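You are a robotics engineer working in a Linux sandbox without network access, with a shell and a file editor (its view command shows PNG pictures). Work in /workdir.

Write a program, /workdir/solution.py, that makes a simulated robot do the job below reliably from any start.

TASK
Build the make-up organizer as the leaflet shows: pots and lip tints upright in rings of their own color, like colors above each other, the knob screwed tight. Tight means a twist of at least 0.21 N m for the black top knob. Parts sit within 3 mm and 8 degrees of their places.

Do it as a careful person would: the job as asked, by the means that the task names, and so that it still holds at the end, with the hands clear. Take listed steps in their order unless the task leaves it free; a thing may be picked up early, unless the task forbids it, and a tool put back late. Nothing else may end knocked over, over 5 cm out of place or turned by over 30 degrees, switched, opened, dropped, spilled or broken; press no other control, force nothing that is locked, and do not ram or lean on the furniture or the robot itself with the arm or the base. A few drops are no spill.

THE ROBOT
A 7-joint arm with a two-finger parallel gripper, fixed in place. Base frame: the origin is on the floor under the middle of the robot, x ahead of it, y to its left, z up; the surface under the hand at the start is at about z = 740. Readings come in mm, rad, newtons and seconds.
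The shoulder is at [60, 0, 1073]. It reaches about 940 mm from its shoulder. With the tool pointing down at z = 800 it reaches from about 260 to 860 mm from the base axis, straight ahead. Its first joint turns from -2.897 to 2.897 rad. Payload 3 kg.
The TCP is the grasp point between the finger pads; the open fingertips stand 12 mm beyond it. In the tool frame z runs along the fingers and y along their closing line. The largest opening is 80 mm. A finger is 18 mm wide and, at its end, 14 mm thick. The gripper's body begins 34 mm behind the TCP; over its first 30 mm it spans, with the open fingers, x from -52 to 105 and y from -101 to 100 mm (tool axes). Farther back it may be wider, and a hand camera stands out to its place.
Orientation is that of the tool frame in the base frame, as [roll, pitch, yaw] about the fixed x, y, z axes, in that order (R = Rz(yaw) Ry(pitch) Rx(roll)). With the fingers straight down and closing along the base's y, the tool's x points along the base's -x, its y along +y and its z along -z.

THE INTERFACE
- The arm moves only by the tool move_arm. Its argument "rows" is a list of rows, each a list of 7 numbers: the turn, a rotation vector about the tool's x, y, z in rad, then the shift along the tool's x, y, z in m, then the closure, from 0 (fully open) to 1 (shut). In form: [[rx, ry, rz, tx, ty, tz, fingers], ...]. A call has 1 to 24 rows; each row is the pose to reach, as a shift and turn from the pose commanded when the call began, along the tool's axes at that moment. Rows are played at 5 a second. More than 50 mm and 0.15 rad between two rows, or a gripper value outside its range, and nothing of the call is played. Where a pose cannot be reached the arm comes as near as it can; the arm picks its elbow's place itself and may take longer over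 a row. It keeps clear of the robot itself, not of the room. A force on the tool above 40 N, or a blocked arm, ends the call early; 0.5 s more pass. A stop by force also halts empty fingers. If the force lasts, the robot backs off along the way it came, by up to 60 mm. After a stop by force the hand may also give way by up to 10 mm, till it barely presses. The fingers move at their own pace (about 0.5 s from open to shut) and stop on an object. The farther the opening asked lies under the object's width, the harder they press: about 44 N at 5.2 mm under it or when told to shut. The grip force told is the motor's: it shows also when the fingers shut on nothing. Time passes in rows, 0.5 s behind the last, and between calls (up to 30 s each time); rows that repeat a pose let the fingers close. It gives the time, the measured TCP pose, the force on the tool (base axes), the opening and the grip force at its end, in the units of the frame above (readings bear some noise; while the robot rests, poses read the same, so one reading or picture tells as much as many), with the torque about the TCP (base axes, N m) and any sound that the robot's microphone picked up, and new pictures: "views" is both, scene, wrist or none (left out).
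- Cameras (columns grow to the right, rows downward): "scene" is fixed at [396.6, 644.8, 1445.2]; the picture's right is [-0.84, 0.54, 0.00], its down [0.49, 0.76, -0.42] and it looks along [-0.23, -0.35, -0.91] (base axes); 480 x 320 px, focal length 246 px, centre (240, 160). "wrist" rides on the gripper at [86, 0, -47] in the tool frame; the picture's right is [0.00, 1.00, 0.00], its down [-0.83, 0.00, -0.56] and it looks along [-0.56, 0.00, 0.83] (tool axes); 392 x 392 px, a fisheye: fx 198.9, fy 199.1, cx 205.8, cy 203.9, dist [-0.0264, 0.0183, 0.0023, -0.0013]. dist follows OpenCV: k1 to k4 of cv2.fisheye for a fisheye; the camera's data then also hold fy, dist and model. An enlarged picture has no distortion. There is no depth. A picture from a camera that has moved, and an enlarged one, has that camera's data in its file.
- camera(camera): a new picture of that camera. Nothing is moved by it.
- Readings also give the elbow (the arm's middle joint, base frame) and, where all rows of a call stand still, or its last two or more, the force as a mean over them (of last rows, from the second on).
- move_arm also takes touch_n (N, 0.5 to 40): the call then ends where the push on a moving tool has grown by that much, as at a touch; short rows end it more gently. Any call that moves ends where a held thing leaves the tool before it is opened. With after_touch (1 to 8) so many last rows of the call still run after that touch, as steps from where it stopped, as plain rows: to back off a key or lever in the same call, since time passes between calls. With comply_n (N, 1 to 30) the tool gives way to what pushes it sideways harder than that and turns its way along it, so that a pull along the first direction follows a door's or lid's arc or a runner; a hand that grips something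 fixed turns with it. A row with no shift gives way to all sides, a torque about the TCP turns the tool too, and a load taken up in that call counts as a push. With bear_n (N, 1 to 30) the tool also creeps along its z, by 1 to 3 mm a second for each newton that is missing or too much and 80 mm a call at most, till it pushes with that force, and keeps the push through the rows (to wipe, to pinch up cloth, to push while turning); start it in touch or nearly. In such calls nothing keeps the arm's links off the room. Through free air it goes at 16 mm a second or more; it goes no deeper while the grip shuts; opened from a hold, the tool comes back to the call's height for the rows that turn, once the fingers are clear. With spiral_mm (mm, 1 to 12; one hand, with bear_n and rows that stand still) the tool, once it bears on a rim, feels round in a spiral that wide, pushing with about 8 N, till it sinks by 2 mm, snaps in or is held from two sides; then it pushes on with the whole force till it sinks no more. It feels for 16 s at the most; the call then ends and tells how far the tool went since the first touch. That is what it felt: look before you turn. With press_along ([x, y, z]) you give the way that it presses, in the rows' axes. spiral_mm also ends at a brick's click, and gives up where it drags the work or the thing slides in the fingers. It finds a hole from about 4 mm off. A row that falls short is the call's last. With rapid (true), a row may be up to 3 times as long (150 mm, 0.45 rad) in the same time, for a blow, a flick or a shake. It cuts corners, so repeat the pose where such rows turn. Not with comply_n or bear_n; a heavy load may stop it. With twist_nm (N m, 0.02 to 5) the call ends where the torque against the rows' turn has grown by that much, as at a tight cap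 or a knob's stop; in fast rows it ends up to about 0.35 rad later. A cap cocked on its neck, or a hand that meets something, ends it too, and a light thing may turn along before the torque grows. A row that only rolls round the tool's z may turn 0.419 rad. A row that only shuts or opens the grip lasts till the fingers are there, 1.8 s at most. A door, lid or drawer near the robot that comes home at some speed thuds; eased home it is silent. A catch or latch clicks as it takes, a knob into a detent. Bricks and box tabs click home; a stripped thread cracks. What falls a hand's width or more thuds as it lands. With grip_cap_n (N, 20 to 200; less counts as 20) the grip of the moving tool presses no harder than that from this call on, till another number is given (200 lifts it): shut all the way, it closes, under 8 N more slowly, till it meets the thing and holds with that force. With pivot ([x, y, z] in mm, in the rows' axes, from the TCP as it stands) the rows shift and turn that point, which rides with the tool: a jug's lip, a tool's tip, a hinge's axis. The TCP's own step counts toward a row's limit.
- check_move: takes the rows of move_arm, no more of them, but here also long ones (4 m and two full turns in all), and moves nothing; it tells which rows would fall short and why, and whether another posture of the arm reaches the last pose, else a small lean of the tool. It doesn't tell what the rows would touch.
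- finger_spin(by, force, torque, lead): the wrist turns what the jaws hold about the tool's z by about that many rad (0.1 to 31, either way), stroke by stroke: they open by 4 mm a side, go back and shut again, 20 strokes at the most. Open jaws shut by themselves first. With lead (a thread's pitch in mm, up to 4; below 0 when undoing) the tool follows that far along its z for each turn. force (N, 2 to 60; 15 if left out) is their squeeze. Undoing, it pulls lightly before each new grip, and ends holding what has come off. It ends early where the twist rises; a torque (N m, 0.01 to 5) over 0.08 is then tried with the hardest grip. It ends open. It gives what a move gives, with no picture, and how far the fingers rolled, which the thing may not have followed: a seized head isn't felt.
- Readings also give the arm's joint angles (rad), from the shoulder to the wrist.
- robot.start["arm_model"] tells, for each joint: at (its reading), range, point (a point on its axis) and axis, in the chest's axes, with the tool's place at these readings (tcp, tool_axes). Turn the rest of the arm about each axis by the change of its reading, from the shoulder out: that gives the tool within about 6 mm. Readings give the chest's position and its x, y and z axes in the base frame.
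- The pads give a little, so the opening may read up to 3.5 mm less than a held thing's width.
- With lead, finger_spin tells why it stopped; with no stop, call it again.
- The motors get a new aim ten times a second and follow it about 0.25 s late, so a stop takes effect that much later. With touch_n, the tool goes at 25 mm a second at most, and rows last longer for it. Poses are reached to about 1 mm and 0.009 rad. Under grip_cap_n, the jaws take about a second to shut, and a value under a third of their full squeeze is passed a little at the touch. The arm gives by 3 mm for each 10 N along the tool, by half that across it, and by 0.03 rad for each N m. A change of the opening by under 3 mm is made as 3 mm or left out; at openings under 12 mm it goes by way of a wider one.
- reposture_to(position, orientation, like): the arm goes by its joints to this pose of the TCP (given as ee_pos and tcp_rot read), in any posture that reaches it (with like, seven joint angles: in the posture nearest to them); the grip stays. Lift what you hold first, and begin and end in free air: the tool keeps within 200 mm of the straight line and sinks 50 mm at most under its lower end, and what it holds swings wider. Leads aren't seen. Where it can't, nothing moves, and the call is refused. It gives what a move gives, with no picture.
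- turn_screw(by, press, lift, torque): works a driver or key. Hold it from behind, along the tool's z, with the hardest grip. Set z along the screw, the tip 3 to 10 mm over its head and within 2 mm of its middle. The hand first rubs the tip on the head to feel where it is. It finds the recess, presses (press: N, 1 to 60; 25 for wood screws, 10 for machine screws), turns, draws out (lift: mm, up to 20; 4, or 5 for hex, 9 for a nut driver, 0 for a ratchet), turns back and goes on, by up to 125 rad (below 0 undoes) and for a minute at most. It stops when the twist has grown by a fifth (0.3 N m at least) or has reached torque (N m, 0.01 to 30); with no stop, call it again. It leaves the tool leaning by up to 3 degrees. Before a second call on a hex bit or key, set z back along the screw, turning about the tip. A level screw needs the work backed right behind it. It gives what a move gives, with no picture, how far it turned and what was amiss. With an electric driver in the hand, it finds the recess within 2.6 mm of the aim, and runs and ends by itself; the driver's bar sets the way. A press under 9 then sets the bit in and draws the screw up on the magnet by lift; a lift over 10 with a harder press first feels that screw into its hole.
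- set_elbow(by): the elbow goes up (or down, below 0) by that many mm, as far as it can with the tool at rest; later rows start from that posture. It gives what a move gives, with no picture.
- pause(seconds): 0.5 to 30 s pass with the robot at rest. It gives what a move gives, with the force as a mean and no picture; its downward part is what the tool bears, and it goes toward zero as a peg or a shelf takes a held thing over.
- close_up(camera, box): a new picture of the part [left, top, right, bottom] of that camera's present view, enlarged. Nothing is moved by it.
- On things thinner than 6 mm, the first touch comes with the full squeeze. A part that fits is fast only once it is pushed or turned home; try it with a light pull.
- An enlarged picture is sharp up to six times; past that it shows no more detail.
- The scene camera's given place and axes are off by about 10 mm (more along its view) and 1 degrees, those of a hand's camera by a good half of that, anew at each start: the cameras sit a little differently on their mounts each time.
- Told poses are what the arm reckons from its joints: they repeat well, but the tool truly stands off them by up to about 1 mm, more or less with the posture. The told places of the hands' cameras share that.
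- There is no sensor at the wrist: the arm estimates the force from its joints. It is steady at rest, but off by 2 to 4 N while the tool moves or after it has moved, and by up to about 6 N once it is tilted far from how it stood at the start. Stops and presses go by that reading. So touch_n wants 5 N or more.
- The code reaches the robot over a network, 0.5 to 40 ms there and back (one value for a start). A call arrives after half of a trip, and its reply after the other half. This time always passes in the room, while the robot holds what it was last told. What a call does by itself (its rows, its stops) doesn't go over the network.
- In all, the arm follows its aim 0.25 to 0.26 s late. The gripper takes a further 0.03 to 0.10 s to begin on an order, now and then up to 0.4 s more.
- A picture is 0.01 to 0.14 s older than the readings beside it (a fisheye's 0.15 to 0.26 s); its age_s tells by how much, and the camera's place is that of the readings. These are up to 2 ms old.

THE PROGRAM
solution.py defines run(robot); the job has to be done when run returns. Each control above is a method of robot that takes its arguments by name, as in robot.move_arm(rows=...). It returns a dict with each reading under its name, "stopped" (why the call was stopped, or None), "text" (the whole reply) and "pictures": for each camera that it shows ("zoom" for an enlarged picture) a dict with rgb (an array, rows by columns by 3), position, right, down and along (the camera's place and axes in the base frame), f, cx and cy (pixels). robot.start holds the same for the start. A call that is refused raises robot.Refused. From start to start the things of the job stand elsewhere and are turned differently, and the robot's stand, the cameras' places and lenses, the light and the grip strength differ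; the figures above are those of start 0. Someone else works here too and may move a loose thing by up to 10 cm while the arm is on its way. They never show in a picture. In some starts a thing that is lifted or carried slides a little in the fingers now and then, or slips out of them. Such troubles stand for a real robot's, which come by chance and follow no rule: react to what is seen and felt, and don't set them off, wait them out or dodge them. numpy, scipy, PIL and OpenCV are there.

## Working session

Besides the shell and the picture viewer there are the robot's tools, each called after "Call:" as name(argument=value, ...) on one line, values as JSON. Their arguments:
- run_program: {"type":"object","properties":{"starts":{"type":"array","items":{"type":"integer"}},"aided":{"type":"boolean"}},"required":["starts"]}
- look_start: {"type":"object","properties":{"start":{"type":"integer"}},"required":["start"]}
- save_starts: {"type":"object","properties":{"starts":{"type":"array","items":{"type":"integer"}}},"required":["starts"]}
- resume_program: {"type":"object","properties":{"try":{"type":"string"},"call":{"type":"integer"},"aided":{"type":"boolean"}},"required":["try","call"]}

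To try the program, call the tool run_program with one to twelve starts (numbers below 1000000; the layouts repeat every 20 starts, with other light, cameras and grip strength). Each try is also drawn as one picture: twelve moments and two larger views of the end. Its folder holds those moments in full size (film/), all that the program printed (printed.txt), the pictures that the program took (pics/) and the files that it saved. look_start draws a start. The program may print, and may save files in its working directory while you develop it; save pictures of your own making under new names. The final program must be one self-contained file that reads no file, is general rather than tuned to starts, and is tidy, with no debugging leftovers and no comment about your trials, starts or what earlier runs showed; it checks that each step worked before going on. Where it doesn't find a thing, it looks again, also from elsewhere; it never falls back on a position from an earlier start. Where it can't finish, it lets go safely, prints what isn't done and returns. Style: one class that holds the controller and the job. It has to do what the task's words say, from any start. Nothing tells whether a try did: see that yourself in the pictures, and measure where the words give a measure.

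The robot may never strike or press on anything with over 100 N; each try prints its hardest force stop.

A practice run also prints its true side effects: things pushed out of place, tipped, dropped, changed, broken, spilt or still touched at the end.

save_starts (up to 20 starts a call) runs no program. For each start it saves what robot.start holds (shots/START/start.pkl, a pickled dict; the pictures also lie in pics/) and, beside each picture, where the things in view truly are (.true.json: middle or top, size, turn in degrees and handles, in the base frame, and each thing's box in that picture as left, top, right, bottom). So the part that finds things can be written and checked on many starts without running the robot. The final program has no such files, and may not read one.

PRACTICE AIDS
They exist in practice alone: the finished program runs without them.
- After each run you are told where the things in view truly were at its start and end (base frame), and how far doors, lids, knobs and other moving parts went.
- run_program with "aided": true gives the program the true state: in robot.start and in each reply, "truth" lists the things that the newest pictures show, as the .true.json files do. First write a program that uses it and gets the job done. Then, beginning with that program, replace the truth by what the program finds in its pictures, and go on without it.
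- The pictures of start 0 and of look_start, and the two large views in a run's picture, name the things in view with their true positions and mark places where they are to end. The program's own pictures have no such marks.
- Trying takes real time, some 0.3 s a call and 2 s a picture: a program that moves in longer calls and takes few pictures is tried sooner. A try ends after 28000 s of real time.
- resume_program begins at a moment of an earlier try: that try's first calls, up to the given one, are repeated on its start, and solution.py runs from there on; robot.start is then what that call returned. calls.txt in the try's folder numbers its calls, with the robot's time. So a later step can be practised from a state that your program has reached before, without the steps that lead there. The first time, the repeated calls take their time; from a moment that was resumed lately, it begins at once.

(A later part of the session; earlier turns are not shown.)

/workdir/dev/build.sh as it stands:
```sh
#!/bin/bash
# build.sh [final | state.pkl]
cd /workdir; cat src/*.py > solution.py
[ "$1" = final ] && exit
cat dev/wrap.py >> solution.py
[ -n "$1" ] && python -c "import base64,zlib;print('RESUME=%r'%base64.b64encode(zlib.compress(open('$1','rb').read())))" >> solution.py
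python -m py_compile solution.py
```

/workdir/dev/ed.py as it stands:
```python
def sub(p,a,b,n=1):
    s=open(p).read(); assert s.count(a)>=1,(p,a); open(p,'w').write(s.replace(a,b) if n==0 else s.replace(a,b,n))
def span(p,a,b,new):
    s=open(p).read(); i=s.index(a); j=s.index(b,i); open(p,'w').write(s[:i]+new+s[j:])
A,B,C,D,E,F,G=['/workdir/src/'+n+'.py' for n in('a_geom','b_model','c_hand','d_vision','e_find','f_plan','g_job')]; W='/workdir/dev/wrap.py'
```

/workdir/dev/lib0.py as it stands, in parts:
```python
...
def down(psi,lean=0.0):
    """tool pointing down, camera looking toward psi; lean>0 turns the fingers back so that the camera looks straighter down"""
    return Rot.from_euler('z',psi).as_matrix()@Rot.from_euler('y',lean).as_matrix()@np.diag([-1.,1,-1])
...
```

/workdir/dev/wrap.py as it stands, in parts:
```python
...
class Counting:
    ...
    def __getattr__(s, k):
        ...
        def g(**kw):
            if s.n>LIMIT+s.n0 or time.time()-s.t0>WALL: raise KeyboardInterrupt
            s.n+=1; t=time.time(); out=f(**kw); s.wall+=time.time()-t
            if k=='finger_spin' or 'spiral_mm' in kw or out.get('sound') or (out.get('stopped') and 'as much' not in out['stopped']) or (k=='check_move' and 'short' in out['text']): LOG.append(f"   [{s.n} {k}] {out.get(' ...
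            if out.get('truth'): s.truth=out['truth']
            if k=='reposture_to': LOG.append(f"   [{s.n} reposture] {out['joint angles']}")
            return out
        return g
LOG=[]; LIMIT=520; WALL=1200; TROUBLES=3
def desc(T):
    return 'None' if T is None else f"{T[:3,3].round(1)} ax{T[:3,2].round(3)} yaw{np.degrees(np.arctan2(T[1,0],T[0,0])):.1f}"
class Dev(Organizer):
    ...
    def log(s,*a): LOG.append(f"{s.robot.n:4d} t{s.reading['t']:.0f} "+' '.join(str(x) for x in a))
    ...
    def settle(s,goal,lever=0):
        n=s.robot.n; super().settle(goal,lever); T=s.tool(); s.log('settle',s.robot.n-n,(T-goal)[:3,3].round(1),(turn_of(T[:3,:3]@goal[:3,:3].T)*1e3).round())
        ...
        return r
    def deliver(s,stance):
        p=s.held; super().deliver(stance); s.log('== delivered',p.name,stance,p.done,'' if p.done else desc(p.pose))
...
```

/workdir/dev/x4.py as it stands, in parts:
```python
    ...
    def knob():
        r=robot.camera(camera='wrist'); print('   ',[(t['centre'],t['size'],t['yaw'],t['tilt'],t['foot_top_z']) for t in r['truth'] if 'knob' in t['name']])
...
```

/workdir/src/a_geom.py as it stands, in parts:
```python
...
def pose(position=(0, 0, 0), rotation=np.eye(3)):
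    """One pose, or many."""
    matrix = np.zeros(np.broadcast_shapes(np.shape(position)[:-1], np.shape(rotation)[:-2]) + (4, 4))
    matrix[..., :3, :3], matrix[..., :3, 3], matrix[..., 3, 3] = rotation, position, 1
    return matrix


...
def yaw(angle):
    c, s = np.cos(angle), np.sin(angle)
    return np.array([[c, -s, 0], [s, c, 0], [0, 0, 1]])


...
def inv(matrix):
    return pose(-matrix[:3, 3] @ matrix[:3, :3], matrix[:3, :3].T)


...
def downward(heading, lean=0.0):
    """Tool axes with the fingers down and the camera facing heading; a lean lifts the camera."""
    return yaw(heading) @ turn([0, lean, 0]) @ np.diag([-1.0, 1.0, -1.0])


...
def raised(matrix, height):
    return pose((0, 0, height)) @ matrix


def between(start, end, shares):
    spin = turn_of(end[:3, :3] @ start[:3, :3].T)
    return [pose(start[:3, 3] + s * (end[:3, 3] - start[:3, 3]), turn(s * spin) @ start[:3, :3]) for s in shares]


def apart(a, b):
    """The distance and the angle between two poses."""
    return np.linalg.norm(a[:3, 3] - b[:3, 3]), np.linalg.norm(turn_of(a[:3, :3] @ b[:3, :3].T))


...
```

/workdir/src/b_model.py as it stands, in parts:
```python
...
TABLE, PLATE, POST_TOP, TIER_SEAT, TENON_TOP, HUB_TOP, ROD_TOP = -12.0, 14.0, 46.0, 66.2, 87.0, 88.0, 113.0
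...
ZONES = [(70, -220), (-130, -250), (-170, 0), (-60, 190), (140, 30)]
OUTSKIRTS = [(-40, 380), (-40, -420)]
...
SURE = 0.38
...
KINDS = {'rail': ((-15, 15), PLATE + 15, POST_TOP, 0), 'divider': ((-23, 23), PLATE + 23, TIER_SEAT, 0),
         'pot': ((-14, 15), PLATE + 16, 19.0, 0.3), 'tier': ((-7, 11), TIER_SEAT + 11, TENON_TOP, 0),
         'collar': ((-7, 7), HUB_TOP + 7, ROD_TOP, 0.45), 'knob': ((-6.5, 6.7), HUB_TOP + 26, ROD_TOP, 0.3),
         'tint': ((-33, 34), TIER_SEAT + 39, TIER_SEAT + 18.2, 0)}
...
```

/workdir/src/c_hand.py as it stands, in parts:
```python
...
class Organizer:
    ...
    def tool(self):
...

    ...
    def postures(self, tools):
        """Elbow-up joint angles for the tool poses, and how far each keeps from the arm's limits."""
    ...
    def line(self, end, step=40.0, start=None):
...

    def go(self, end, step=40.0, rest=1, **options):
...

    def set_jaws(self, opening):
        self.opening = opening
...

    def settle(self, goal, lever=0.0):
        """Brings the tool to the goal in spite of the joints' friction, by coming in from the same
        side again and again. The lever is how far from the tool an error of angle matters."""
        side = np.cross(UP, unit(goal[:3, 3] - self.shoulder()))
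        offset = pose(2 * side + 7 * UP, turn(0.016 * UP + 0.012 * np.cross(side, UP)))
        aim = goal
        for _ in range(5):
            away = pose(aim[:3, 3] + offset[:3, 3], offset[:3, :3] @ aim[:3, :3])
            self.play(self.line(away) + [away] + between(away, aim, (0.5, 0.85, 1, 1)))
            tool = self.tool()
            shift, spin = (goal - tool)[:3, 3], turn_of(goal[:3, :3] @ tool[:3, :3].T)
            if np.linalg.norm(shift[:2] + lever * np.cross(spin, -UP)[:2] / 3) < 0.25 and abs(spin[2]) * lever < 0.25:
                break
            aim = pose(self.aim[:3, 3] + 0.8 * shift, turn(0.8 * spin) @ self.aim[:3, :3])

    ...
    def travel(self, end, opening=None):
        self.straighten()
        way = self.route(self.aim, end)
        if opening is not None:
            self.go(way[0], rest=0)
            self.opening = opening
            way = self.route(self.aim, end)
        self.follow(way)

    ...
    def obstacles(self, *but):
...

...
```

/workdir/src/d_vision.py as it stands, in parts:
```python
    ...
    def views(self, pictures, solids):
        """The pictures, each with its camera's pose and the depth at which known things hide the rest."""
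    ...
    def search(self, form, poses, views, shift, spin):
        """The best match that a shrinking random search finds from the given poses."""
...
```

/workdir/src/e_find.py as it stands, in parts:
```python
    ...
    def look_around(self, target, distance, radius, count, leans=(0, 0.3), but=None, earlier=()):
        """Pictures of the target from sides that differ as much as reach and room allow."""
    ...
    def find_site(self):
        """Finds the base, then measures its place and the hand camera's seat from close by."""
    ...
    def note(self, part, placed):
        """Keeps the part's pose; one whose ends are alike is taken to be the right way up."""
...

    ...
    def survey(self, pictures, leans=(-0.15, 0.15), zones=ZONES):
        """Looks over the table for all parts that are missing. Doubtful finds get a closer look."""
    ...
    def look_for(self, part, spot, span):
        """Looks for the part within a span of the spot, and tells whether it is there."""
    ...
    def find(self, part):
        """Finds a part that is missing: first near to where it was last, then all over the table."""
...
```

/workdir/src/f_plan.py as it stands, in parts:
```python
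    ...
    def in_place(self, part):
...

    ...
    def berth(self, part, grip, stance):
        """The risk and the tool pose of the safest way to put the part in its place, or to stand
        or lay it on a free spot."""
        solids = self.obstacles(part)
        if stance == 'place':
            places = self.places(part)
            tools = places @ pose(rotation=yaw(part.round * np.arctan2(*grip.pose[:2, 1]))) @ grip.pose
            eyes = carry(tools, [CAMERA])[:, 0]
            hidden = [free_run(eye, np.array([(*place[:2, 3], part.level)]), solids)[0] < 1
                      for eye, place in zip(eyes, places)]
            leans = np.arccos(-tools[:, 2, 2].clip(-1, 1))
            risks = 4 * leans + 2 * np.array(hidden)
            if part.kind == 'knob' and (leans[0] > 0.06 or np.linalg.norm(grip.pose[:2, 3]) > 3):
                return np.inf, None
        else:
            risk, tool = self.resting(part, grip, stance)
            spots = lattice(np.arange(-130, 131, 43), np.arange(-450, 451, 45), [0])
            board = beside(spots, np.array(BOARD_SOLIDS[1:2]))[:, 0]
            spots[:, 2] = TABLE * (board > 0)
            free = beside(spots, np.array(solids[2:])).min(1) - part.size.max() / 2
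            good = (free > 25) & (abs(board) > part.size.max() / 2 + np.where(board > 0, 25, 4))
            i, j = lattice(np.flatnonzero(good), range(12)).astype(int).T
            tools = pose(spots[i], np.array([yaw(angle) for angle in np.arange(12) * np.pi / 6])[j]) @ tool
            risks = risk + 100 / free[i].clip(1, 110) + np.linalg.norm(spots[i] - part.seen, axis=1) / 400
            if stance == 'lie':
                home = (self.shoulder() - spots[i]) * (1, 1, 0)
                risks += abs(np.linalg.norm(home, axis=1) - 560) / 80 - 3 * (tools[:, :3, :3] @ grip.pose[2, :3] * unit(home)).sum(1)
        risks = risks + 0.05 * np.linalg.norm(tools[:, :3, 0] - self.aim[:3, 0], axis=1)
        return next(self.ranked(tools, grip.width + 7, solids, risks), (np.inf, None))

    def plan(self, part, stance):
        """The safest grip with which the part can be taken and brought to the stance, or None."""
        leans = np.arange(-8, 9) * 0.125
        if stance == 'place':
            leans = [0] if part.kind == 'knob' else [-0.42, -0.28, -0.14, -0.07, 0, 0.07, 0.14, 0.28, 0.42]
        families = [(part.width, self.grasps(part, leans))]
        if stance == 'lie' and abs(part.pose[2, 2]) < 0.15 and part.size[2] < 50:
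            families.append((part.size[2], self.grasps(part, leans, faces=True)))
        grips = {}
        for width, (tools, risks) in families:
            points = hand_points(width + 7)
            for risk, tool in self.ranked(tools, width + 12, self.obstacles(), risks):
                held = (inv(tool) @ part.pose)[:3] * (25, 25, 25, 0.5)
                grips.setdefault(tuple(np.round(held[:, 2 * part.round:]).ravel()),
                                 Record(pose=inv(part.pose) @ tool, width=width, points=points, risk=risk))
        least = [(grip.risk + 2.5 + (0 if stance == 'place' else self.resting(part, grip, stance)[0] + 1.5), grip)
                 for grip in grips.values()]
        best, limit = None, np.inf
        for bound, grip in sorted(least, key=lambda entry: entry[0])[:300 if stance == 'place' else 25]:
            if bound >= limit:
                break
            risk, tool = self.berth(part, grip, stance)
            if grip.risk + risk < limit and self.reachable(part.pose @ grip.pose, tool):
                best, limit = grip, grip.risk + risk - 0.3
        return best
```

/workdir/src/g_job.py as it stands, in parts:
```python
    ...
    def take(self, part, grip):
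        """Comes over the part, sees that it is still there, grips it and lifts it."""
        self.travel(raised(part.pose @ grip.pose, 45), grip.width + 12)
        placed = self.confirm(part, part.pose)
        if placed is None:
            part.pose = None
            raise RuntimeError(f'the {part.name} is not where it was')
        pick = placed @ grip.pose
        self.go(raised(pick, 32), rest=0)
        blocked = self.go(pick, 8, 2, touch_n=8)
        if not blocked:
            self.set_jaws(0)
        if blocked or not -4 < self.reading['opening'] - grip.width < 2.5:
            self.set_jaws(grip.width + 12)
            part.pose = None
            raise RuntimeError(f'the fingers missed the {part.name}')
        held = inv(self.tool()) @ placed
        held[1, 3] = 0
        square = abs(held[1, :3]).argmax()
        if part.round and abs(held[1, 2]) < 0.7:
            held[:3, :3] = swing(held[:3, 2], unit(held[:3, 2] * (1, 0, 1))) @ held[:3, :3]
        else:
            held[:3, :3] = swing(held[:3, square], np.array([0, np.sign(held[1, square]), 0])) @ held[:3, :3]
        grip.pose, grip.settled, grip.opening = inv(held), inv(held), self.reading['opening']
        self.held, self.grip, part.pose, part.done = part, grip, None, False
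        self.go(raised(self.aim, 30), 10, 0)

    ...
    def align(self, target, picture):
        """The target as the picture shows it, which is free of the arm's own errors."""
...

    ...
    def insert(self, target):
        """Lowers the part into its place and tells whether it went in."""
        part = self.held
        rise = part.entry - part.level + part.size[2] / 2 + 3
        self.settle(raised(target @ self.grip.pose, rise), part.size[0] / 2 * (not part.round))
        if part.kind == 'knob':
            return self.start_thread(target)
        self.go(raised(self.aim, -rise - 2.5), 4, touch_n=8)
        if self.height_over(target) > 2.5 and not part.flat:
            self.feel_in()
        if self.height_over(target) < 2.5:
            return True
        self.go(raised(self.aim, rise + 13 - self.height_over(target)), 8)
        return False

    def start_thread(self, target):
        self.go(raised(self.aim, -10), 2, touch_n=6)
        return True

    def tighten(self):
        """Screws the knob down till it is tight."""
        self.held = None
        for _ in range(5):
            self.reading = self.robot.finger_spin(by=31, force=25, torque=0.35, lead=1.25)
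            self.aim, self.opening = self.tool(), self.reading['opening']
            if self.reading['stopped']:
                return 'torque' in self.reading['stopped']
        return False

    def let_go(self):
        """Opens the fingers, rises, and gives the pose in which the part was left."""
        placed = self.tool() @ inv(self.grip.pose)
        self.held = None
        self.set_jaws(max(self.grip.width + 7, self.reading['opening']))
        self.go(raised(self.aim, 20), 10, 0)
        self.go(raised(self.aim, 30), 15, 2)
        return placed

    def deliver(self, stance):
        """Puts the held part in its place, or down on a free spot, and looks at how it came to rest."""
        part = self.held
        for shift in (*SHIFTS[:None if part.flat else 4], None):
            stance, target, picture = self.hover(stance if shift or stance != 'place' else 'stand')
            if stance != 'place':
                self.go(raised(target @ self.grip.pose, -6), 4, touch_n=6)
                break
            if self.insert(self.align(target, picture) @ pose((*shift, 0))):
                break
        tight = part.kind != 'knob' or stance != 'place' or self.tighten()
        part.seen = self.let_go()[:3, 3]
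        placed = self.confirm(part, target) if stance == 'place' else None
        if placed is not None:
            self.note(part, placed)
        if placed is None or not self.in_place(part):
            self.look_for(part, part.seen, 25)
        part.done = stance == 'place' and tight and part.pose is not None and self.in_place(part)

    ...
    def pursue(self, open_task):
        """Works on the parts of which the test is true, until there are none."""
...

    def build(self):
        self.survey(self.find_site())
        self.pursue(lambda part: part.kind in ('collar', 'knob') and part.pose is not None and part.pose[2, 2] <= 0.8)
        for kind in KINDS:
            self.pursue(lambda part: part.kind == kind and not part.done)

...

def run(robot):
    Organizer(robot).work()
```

```bash
cd /workdir && grep -v "hover\|== deliv.*True" runs/020_start1/log.txt | sed 's/  */ /g; s/walnut //; s/white //; s/ t[0-9]* / /' | cut -c1-210 | awk 'NR<=14 || NR>42' ; awk '{print $4}' runs/020_start1/calls.txt | tail -385 | sort | uniq -c
```

```text
 126 PLAN rail place risk 7.1 w5 at [-49. 0. 15.] lean -0.00 head 0 1.0s
 130 confirm rail ok sup 0.78 match 0.06 d [ 0.2 -1. -0. ] -2
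 136 gauge sup 0.76 d [-0.5 -0.1 -0.1] [ 1. 1. -3.] wide 0.78 [-1.8 -0. 0.5] [ 1. -4. -3.] TRUE[-0.6 0.6 -0.1] tilt 0/0
 136 align sup 0.75 [-0. -1.2 -0.3] [ 0. -0. -0.]
 141 settle 5 [-0.2 0.2 0.1] [-2. -3. -3.]
 142 height [ 0.8 -0. 0.3] F [0.6 0.5 4. ] M [0.03 0.21 0.02]
 146 confirm rail ok sup 0.79 match 0.08 d [ 1.5 -1.3 -0. ] -3
 147 PLAN rail place risk 6.9 w5 at [-41.5 -0. 15. ] lean 0.00 head 0 1.1s
 150 confirm rail ok sup 0.75 match 0.18 d [ 0.3 -1.3 -0. ] 0
 157 gauge sup 0.79 d [-0.3 -0.3 -0. ] [-1. -3. -2.] wide 0.83 [-1.3 -0.3 0.5] [-1. -8. -2.] TRUE[-0.6 0.3 -0. ] tilt 0/0
 157 align sup 0.71 [ 0.5 -1.1 0.2] [-1. -0. -1.]
 160 settle 3 [0.2 0. 0.5] [-1. 1. -1.]
 161 height [ 0.2 -0.3 0.6] F [0.9 1.1 3. ] M [ 0.05 -0.01 0.02]
 165 confirm rail ok sup 0.83 match 0.21 d [ 1.6 -0.8 -0. ] -3
 249 confirm divider ok sup 0.78 match 0.28 d [ 0.7 0. -0. ] -3
 251 PLAN divider place risk 5.6 w5 at [-12.1 0. 21.9] lean -0.14 head -180 2.4s
 255 confirm divider ok sup 0.89 match 0.44 d [ 0.3 -0.8 0. ] -3
 263 gauge sup 0.74 d [-0.1 -0.4 0.1] [ 7. -3. -3.] wide 0.76 [-0.2 -0.4 0.2] [ 8. -6. -3.] TRUE[-0.8 0.2 -0. ] tilt 1/1
 263 align sup 0.74 [ 0.1 -1. -0.1] [ 0. 1. -0.]
 268 settle 5 [ 0. -0.2 -0.4] [0. 1. 4.]
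 269 height [0.1 0.1 0.5] F [1.8 0.8 2.7] M [0.08 0.3 0.19]
 273 confirm divider ok sup 0.86 match 0.44 d [-0.1 -1.1 0. ] 0
 274 PLAN divider place risk 5.4 w5 at [-0. -0. 20.] lean -0.00 head 0 3.9s
 277 confirm divider ok sup 0.84 match 0.43 d [-0.7 -0.5 -0. ] -4
 284 gauge sup 0.77 d [ 0.1 0.1 -0.2] [-1. -0. 0.] wide 0.73 [ 0.3 0.1 -0.4] [ 0. 0. -0.] TRUE[-0.9 -0.2 0.3] tilt 0/0
 284 align sup 0.68 [ 0.1 -0.9 0.3] [ 1. 0. -1.]
 289 settle 5 [ 0. 0.4 -0.2] [-1. -2. -0.]
 290 height [0.5 0. 0.9] F [0.8 0.7 2.2] M [0.01 0.18 0.12]
 294 confirm divider ok sup 0.52 match 0.07 d [0.1 1. 0. ] -1
 296 PLAN red pot place risk 7.0 w40 at [ 1.7 -0. 17.9] lean -0.14 head 135 4.4s
 300 confirm red pot ok sup 0.84 match 0.75 d [ 0.2 -1.3 0. ] 2
 307 gauge sup 0.75 d [0.4 0. 0.1] [ 0. -2. -0.] wide 0.72 [ 0.8 0.1 -0.5] [ -2. -21. 0.] TRUE[-0.3 -0.8 0.3] tilt 0/0
 307 align sup 0.63 [ 0.3 -0.8 0.1] [ 0. -0. 1.]
 309 settle 2 [0.2 0.1 0.2] [ 1. -1. -5.]
 310 height [ 0.4 -0.1 0.3] F [0.6 3. 1.2] M [-0.29 0.26 0.2 ]
 314 confirm red pot ok sup 0.78 match 0.68 d [ 0.8 -0.4 0. ] -2
 315 PLAN purple pot place risk 6.7 w40 at [ 0.8 -0. 18. ] lean -0.07 head 135 3.6s
 319 confirm purple pot ok sup 0.86 match 0.82 d [ 0.3 -1.2 0. ] 3
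 327 gauge sup 0.83 d [ 0.2 -0.2 0.1] [ 0. 0. -0.] wide 0.83 [ 0.4 -0.2 -0.1] [ 0. 3. -0.] TRUE[-0.5 0.7 -0. ] tilt 0/0
 327 align sup 0.51 [ 0.3 -1. 0.1] [ 0. -0. -1.]
 332 settle 5 [-0.2 -0.1 -0.1] [ 1. -1. 0.]
 333 height [0.3 0.2 0.1] F [2.3 0.9 1.1] M [0.11 0.29 0.02]
 337 confirm purple pot ok sup 0.75 match 0.36 d [ 0.3 -0.5 0. ] 8
 338 PLAN pink pot place risk 10.3 w40 at [-3.3 -0. 17.5] lean 0.28 head -15 0.5s
 341 confirm pink pot ok sup 0.84 match 0.80 d [-0.1 -0.5 0. ] -5
 347 gauge sup 0.78 d [-0.1 0.1 -0. ] [-1. -1. 0.] wide 0.79 [-0.3 0. 0.1] [-0. -7. 0.] TRUE[-1.1 -0.7 -0.3] tilt 0/0
 347 align sup 0.69 [0.7 0. 1. ] [-1. -1. -1.]
 352 settle 5 [ 0.1 -0.2 0.1] [-1. -5. 3.]
 353 height [ 0.3 -0.4 0.4] F [0.7 1.4 0.4] M [-0.04 0.08 0.33]
 357 confirm pink pot ok sup 0.70 match 0.54 d [ 1. -1.1 0. ] -1
 359 PLAN orange pot place risk 8.8 w40 at [-0. -0.1 20. ] lean -0.00 head 45 3.4s
 363 confirm orange pot ok sup 0.85 match 0.78 d [-0.4 -1.3 -0. ] -1
 370 gauge sup 0.38 d [ 0.2 -0.1 0.3] [-0. 0. 0.] wide 0.42 [ 1.4 -0.1 0.1] [ -0. -21. -0.] TRUE[-0.7 -0.5 0.7] tilt 0/0
 370 align sup 0.58 [ 0.1 -0.9 0.8] [-0. 0. 1.]
 372 settle 2 [ 0.1 -0. 0.1] [ 1. 3. -0.]
 373 height [ 0.6 -0.1 0.6] F [-0.2 1.9 8.4] M [-0.16 0.25 0.09]
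 377 confirm orange pot ok sup 0.64 match 0.27 d [1.3 0. 0. ] -1
 378 PLAN tier place risk 5.6 w33.4 at [ 0. 0. 10.] lean 0.00 head 60 1.2s
 381 confirm tier ok sup 0.74 match 0.41 d [ 0.2 -0.8 -0.1] -1
 387 gauge sup 0.62 d [ 0. 0.4 -0.3] [-3. 0. -5.] wide 0.62 [ 0. 0.4 -0.3] [-3. -0. -5.] TRUE[ 0.3 -1.1 0. ] tilt 0/0
 387 align sup 0.66 [ 0.1 -0.6 0.2] [ 0. 0. -2.]
 392 settle 5 [-0.5 0.6 -0.4] [-3. 3. -4.]
 393 height [0.1 0.2 0.5] F [0.8 1.4 2.6] M [-0.02 0.33 0.1 ]
 397 confirm tier ok sup 0.67 match 0.40 d [0.4 0.3 0.2] -3
 398 PLAN brass collar place risk 7.0 w22 at [ 0. 0. 10.] lean 0.00 head -15 0.8s
 402 confirm brass collar ok sup 0.85 match 0.68 d [ 1.4 -0.8 0. ] -1
 408 gauge sup 0.83 d [ 0.2 -0.5 -0.1] [-1. -1. 0.] wide 0.84 [ 0.8 -0.5 -0.4] [-1. -5. -0.] TRUE[-0.7 0.3 -0.8] tilt 0/0
 408 align sup 0.55 [-0.2 -0.3 -0.3] [ 0. 0. -2.]
 413 settle 5 [-0.5 -0.1 -0.5] [ 1. 0. -7.]
 414 height [ 0.1 -0.3 0.5] F [1.6 2.3 2.8] M [-0.11 0.28 0.14]
 418 confirm brass collar ok sup 0.77 match 0.38 d [ 0.3 -0.3 0. ] 1
 419 PLAN black knob place risk 5.9 w30 at [-0. 0. 6.5] lean 0.00 head -180 0.6s
 424 confirm black knob ok sup 0.51 match 0.50 d [ 0.6 -0.9 -0. ] -2
 430 gauge sup 0.48 d [ 0.4 0.4 -0.1] [-0. -0. -0.] wide 0.52 [ 0.8 0.5 -0.4] [-0. -7. 0.] TRUE[-0.8 -1. 45.2] tilt 0/0
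 430 align sup 0.69 [-0.3 -0.8 0.2] [-0. 0. -1.]
 435 settle 5 [ 0.5 -0.3 -0.4] [2. 0. 3.]
 [437 finger_spin] None | None | t: 804.4
ee_pos: [356.3, 427.7, 873.1]
tcp_rot: [-3.139, -0.018, 1.656]
wrist_force: [0.1, 2.0, 1.1]
mean force: [0.01, 2.32, 0.34]
torque: [-0.19, 0.13, 0.17]
opening: 45.4
finger_force: 0.0
joint angles: [1.864, 0.386, -0.873, 2.313, 0.536, 0.63, 2.07]
elbow
 [438 finger_spin] None | None | t: 869.3
ee_pos: [355.9, 427.9, 870.6]
tcp_rot: [-3.132, -0.03, 1.644]
wrist_force: [0.0, 3.5, 0.3]
mean force: [0.1, 3.54, 0.44]
torque: [-0.32, 0.09, 0.14]
opening: 46.1
finger_force: 0.1
joint angles: [1.836, 0.38, -0.845, 2.316, 0.548, 0.62, 2.068]
elbow: 
 [439 finger_spin] the twist at the wrist rose to the torque asked for | None | t: 905.6
ee_pos: [355.9, 427.6, 870.6]
tcp_rot: [3.124, -0.021, 2.833]
wrist_force: [-0.5, 3.7, 0.7]
mean force: [-0.63, 3.73, 0.67]
torque: [-0.36, 0.02, 0.17]
opening: 45.4
finger_force: 0.0
joint angles: [1.36, 0.269, -0.384, 2.334, 0.236, 0.56, 1.098]
elbo
 443 confirm black knob ok sup 0.57 match 0.20 d [-0.5 0.6 -0. ] 3
 444 PLAN red tint place risk 4.8 w19 at [-0.5 0. 13.2] lean 0.14 head 90 3.8s
 448 confirm red tint ok sup 0.82 match 0.52 d [ 0. -1.9 -0. ] 0
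 455 gauge sup 0.61 d [-0.1 0.5 0.6] [-1. -2. -0.] wide 0.61 [-0.4 0.5 0.7] [-1. -5. -0.] TRUE[-0.8 -1.2 0. ] tilt 0/0
 455 align sup 0.67 [-0.9 -0.2 0. ] [ 0. 0. -6.]
 456 settle 1 [ 0.1 -0. -0.4] [-1. -3. -0.]
 457 height [ 0.4 -0.3 0.6] F [1. 2.1 7.1] M [-0.19 0.45 0.07]
 461 confirm red tint ok sup 0.80 match 0.15 d [-0.1 -0.3 0. ] -1
 462 PLAN purple tint place risk 4.8 w19 at [-0.2 0. 13.3] lean 0.07 head 90 3.8s
 465 confirm purple tint ok sup 0.82 match 0.67 d [ 0.2 -1.8 -0. ] 1
 471 gauge sup 0.68 d [-0.6 0.5 0.3] [-2. -3. -0.] wide 0.70 [-1.1 0.4 0.5] [ -2. -20. -0.] 
 471 align sup 0.65 [-0.4 -0.1 0.1] [ 0. 0. -10.]
 473 settle 2 [-0.2 -0. -0. ] [-0. -2. 0.]
 474 height [ 0.4 -0.3 0.5] F [1.8 2.8 1.6] M [-0.28 0.28 0.04]
 478 confirm purple tint ok sup 0.76 match 0.61 d [-0.1 -0.4 0. ] 0
 481 PLAN pink tint place risk 5.7 w19 at [ 0.5 0. 11.2] lean -0.14 head -180 5.9s
 485 confirm pink tint ok sup 0.84 match 0.69 d [-0.1 -1.2 0. ] 0
 492 gauge sup 0.67 d [ 0.1 0.7 -0.2] [ 0. -2. -0.] wide 0.71 [ 0.4 0.7 -0.4] [ -0. -24. 0.] TRUE[ 0.7 -0. 0.5] tilt 0/0
 492 align sup 0.68 [-0.4 -0.7 0.4] [-0. 0. -6.]
 494 settle 2 [0. 0.2 0.4] [ 3. -0. -1.]
 495 height [ 0.3 -0.4 0.7] F [2. 1.6 1.6] M [-0.19 0.12 0.12]
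 499 confirm pink tint ok sup 0.72 match 0.39 d [-0.8 -0.3 0. ] -1
 501 PLAN orange tint place risk 5.2 w19 at [-0.5 0. 11.2] lean 0.14 head 30 4.6s
 505 confirm orange tint ok sup 0.82 match 0.53 d [-0.3 -1.2 -0. ] 2
     29 check_move
     55 close_up
      3 finger_spin
    297 move_arm
      1 reposture_to
```

View /workdir/runs/020_start1/film.png

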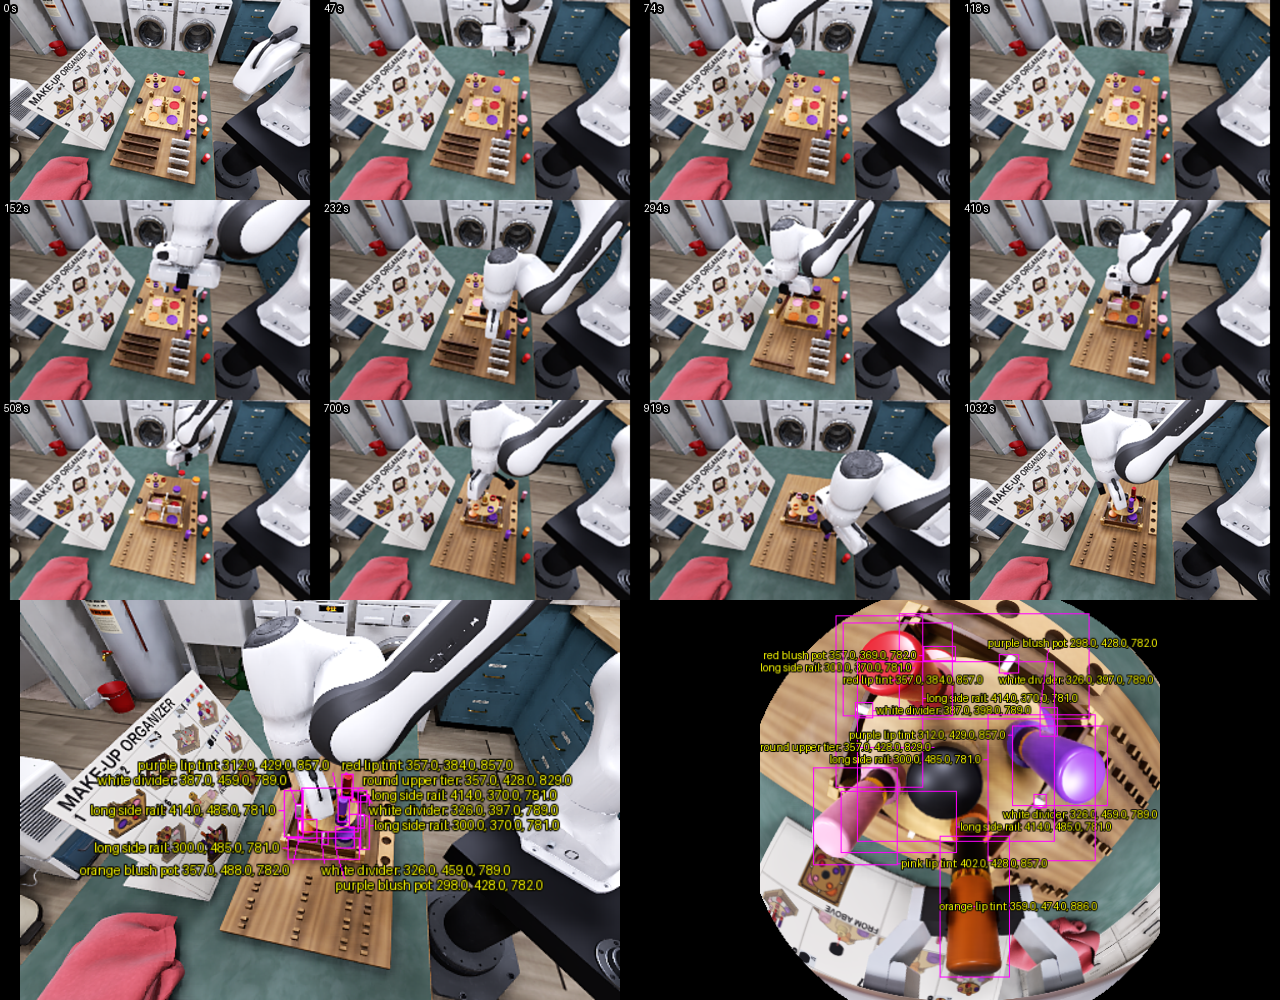

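```bash
cd /workdir && python - <<'E'
import numpy as np
L=[l.split() for l in open('runs/020_start1/calls.txt') if l[0].isdigit()]
t=np.array([float(l[1]) for l in L]); d=np.diff(np.r_[0,t])
def show(a,b): print(' '.join(f"{l[0]}{l[3][:2]}:{x:.1f}" for l,x in zip(L,d) if a<=int(l[0])<=b))
show(126,166); show(295,338); show(419,462)
E
grep -A12 "437 finger_spin" runs/020_start1/log.txt | tail -3; grep -h -i "rolled\|rad" runs/01[2-4]_start0/printed.txt | head -5 | cut -c1-400
```

```text
126ch:1.3 127mo:0.9 128mo:5.0 129mo:2.1 130cl:0.0 131mo:1.2 132mo:2.2 133mo:1.3 134mo:1.4 135mo:2.8 136cl:0.0 137mo:2.1 138mo:1.8 139mo:1.7 140mo:1.8 141mo:1.7 142mo:2.7 143mo:1.4 144mo:1.2 145mo:1.5 146cl:0.0 147ch:1.4 148mo:0.8 149mo:3.2 150cl:0.0 151mo:1.0 152mo:2.3 153mo:1.3 154mo:1.3 155mo:4.8 156mo:0.9 157cl:0.0 158mo:2.1 159mo:1.7 160mo:1.8 161mo:2.8 162mo:1.1 163mo:1.2 164mo:1.5 165cl:0.0 166ch:1.2
295ch:3.5 296ch:0.9 297mo:1.2 298mo:4.8 299mo:1.7 300cl:0.0 301mo:1.1 302mo:2.2 303mo:1.3 304mo:1.2 305mo:4.6 306mo:2.0 307cl:0.0 308mo:2.1 309mo:1.8 310mo:1.4 311mo:1.4 312mo:0.9 313mo:1.5 314cl:0.1 315ch:3.4 316mo:1.2 317mo:4.6 318mo:1.3 319cl:0.0 320mo:1.0 321mo:2.2 322mo:1.4 323mo:1.3 324mo:4.8 325mo:4.6 326mo:2.1 327cl:0.0 328mo:2.0 329mo:1.8 330mo:1.7 331mo:1.8 332mo:1.7 333mo:1.4 334mo:1.1 335mo:1.1 336mo:1.6 337cl:0.0 338ch:0.7
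419ch:0.9 420mo:0.9 421mo:4.6 422mo:4.5 423mo:1.8 424cl:0.0 425mo:1.0 426mo:2.2 427mo:1.3 428mo:1.4 429mo:3.6 430cl:0.0 431mo:2.3 432mo:1.7 433mo:1.8 434mo:1.7 435mo:1.7 436mo:2.0 437fi:70.5 438fi:64.9 439fi:36.3 440mo:1.1 441mo:1.2 442mo:1.5 443cl:0.0 444ch:3.4 445mo:1.5 446mo:4.8 447mo:3.8 448cl:0.0 449mo:1.0 450mo:2.2 451mo:1.3 452mo:1.3 453mo:4.7 454mo:0.8 455cl:0.0 456mo:2.1 457mo:1.7 458mo:1.8 459mo:1.1 460mo:1.5 461cl:0.1 462ch:4.1
   [438 finger_spin] None | None | t: 869.3
ee_pos: [355.9, 427.9, 870.6]
tcp_rot: [-3.132, -0.03, 1.644]
fingers rolled: 12.008
fingers rolled: 12.008
fingers rolled: 12.008
['fingers rolled: 6.283', 'strokes: 4'] None
['fingers rolled: 6.283', 'strokes: 4'] None
```

```bash
cd /workdir && python - <<'X'
exec(open('/workdir/dev/ed.py').read())
sub(C,"for _ in range(5):\n            away","for _ in range(3):\n            away")
sub(C,"< 0.25 and abs(spin[2]) * lever < 0.25","< 0.3 and abs(spin[2]) * lever < 0.3")
sub(C,"self.play(self.line(away) + [away] + between(away, aim, (0.5, 0.85, 1, 1)))","self.play(self.line(away) + [away] + between(away, aim, (0.55, 0.9, 1)))")
sub(C,"""        if opening is not None:
            self.go(way[0], rest=0)
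            self.opening = opening
""","""        if opening is not None:
            if apart(way[0], self.aim)[0] > 1:
                self.go(way[0], rest=0)
            self.opening = opening
""")
sub(F,"""            if part.kind == 'knob' and (leans[0] > 0.06 or np.linalg.norm(grip.pose[:2, 3]) > 3):
                return np.inf, None
""","""            if part.kind == 'knob':
                risks = np.where(leans < 0.15, 4 * leans + 3 * abs(self.postures(tools)[0][:, 6] + 2.5), np.inf)
""")
sub(F,"leans = [0] if part.kind == 'knob' else [-0.42","leans = [-0.42")
span(G,"    def start_thread(","    def let_go(",'''    def start_thread(self, target):
        """Sets the knob on the rod and turns it half round. Tells whether a light pull finds it caught."""
        free = self.reading['wrist_force'][2]
        if not self.go(raised(self.aim, -11), 2, touch_n=6):
            return False
        axis = pose((self.aim @ inv(self.grip.pose))[:3, 3])
        turns = [axis @ pose(rotation=yaw(-angle)) @ inv(axis) @ self.aim for angle in np.arange(1, 24) * 0.14]
        for some in (turns[:12], turns[12:]):
            self.play(some, twist_nm=0.5)
        self.go(raised(self.tool(), 3), 1, 3)
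        caught = self.reading['wrist_force'][2] < free - 5
        self.go(raised(self.aim, -3 if caught else 15), 5)
        return caught

    def tighten(self, target):
        """Grips the knob on the rod's axis and screws it down. Tells whether it is tight."""
        knob, self.held = self.held, None
        self.set_jaws(knob.width + 10)
        heading = np.arctan2(-self.aim[0, 1], self.aim[1, 1]) + self.reading['joint angles'][6] + 1.4
        self.settle(pose((*target[:2, 3], ROD_TOP + 15), downward(heading)))
        tight = 0
        for _ in range(7):
            self.reading = self.robot.finger_spin(by=31, force=25, torque=0.35, lead=1.25)
            self.aim, self.opening = self.tool(), self.reading['opening']
            tight = tight + 1 if 'torque' in (self.reading['stopped'] or '') else 0
            if tight and self.reading['fingers rolled'] < 1 or tight > 2:
                return True
        return False

''')
span(G,"        placed = self.tool() @ inv(self.grip.pose)\n        self.held = None","    def deliver(",'''        self.held = None
        self.set_jaws(max(self.grip.width + 7, self.reading['opening']))
        self.play(self.line(raised(self.aim, 20), 10) + [raised(self.aim, 35)] + [raised(self.aim, 50)] * 3)

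''')
sub(G,'"""Opens the fingers, rises, and gives the pose in which the part was left."""','"""Opens the fingers and rises."""')
sub(G,"""            if self.insert(self.align(target, picture) @ pose((*shift, 0))):
                break
        tight = part.kind != 'knob' or stance != 'place' or self.tighten()
        part.seen = self.let_go()[:3, 3]
""","""            aligned = self.align(target, picture) @ pose((*shift, 0))
            if self.insert(aligned):
                break
        part.seen = (self.tool() @ inv(self.grip.pose))[:3, 3]
        tight = part.kind != 'knob' or stance != 'place' or self.tighten(aligned)
        self.let_go()
""")
sub(G,"""        self.go(raised(pick, 32), rest=0)
        blocked = self.go(pick, 8, 2, touch_n=8)""","""        self.go(raised(pick, 30), rest=0)
        blocked = self.go(pick, 10, 1, touch_n=8)""")
span(G,"    def build(self):","def run(",'''    def inspect(self):
        """Looks the top of the organizer over, and takes back what does not stand in its place."""
        pictures = self.look_around((0, 0, 100), 230, 90, 3, (-0.2, 0.1))
        for part in self.parts:
            if part.kind in ('knob', 'tint'):
                solids = self.obstacles(part)
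                score, placed = self.rate(part, part.pose, self.views(pictures, solids), solids)
                self.note(part, placed)
                if score < SURE or not self.in_place(part):
                    part.done = self.look_for(part, part.seen, 25) and self.in_place(part)

    def build(self):
        self.survey(self.find_site())
        if any(part.pose is None for part in self.parts):
            self.survey([], (0.05, 0.35), ZONES + OUTSKIRTS)
        self.pursue(lambda part: part.kind in ('collar', 'knob') and part.pose is not None and part.pose[2, 2] <= 0.8)
        for kind in KINDS:
            self.pursue(lambda part: part.kind == kind and not part.done)
        self.inspect()
        self.pursue(lambda part: not part.done)

    def give_up(self):
        """Sets down whatever is still in the fingers, and lifts the hand clear."""
        for step in (self.back_off, lambda: self.held and self.go(raised(self.aim, -250), 5, touch_n=5),
                     lambda: self.held and self.let_go(), lambda: self.go(raised(self.aim, 60))):
            try:
                step()
            except (RuntimeError, self.robot.Refused) as trouble:
                print(f'While stopping: {trouble}.')

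    def work(self):
        try:
            self.build()
        except (LookupError, RuntimeError, self.robot.Refused) as trouble:
            print(f'Stopping: {trouble}.')
            self.give_up()
        missing = [part.name for part in self.parts if not part.done]
        print(f'Not done: {", ".join(missing)}.' if missing else 'The organizer is built.')


''')
sub(W,"""{out['text'][:260 if k!='check_move' else 120] if k!='move_arm' or 'spiral_mm' in kw else ''}")""","""{out['text'][:120] if k=='check_move' else (out['ee_pos'],out['text'][out['text'].find('chest axes')+60:][-200:].replace(chr(10),'; ')) if k!='move_arm' or 'spiral_mm' in kw else ''}")""")
sub(W,"    def deliver(s,stance):","""    def start_thread(s,T):
        f=s.reading['wrist_force'][2]; s.trace=[]; r=super().start_thread(T); s.log('thread',r,f,s.trace); s.trace=None; return r
    def play(s,*a,**k):
        r=super().play(*a,**k)
        if getattr(s,'trace',None) is not None: s.trace.append((round(float(s.tool()[2,3]),1),s.reading['wrist_force'],s.reading['torque'][2]))
        return r
    def rate(s,part,*a,**k):
        r=super().rate(part,*a,**k)
        if part.done: s.log('rate',part.name,round(r[0],2),desc(r[1]))
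        return r
    def deliver(s,stance):""")
sub(W,"LIMIT=520; WALL=1200; TROUBLES=3","LIMIT=750; WALL=2100; TROUBLES=4")
X
cat > dev/lg.sh <<'E'
#!/bin/bash
# lg.sh NNN : the unusual lines of the logs
for d in /workdir/runs/$1*; do echo "== $d"; python - $d/log.txt <<'P'
import sys,re
n=0
for l in open(sys.argv[1]):
    l=re.sub(r' +',' ',l.strip()).replace('walnut ','').replace('white ','').replace('-0. ','0 ').replace('-0.]','0]')
    if re.search(r'confirm .* ok sup (0\.[6-9]|0\.5[5-9])|hover place|settle|== deliv.*True|PLAN .* place risk|calibrate 0.[6-9]|leaflet',l): continue
    if re.search(r' align sup 0\.[5-9]',l) or re.search(r'gauge sup 0\.[5-9]',l): continue
    if re.search(r' locate .* 0\.[5-9]\d* .*ax\[ ?0\.?\d* +0\.?\d* +1\. *\]',l.replace('-0','0')): continue
    m=re.search(r'height \[ ?(\S+) (\S+) (\S+?) ?\]',l)
    if m and abs(float(m[3]))<1.5: continue
    print(l[:230])
P
done
E
chmod +x dev/lg.sh; dev/build.sh
```

```text
(no output)
```

Call:
run_program(starts=[0], aided=true)

```text
start 0: the program ran to its end; ended at 955 s after 520 calls; force stops 0; side effects: none; picture: runs/021_start0/film.png
truly, at the start (base frame, mm): long side rail middle [297.0, 651.0, 767.0], turned 45.0 degrees; white divider middle [187.0, 541.0, 775.0], turned 45.0 degrees; long side rail middle [322.0, 626.0, 767.0], turned 45.0 degrees; white divider middle [212.0, 516.0, 775.0], turned 45.0 degrees; long side rail middle [346.0, 601.0, 767.0], turned 45.0 degrees; white divider middle [237.0, 491.0, 775.0], turned 45.0 degrees; long side rail middle [371.0, 576.0, 767.0], turned 45.0 degrees; white divider middle [262.0, 467.0, 775.0], turned 45.0 degrees; red blush pot middle [557.0, 105.0, 756.0], turned 75.0 degrees; pink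 blush pot middle [447.0, 242.0, 768.0], turned -45.0 degrees; orange blush pot middle [646.0, 209.0, 756.0], turned -149.0 degrees; purple blush pot middle [535.0, 278.0, 768.0], turned 11.0 degrees; round upper tier middle [620.0, 352.0, 763.0], turned 45.0 degrees; brass collar middle [518.0, 518.0, 759.0], turned -127.0 degrees; red lip tint middle [404.0, 199.0, 775.0], turned 6.0 degrees; pink lip tint middle [345.0, 207.0, 749.0], turned -45.0 degrees
truly, at the end (base frame, mm): long side rail middle [370.0, 369.0, 781.0], turned -45.0 degrees; white divider middle [398.0, 457.0, 789.0], turned 135.0 degrees; long side rail middle [484.0, 370.0, 781.0], turned -135.0 degrees; white divider middle [459.0, 459.0, 789.0], turned 45.0 degrees; long side rail middle [486.0, 484.0, 781.0], turned -45.0 degrees; white divider middle [458.0, 397.0, 789.0], turned 135.0 degrees; long side rail middle [370.0, 484.0, 781.0], turned 45.0 degrees; white divider middle [397.0, 397.0, 789.0], turned 45.0 degrees; red blush pot middle [557.0, 105.0, 756.0], turned 75.0 degrees; pink blush pot middle [488.0, 427.0, 782.0], turned -62.0 degrees; orange blush pot middle [428.0, 487.0, 782.0], turned -164.0 degrees; purple blush pot middle [368.0, 428.0, 782.0], turned -124.0 degrees; round upper tier middle [620.0, 352.0, 763.0], turned 45.0 degrees; brass collar middle [518.0, 518.0, 759.0], turned -127.0 degrees; red lip tint middle [404.0, 199.0, 775.0], turned 6.0 degrees; pink lip tint middle [345.0, 207.0, 749.0], turned -45.0 degrees
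Trying again: the pink pot slipped out of the fingers.
Stopping: the red pot cannot be gripped.
Not done: red pot, tier, brass collar, black knob, red tint, purple tint, pink tint, orange tint.
calls 520 sim 955s wall 1206s in calls 1055s; missed 6 slid 1 fail 0
```

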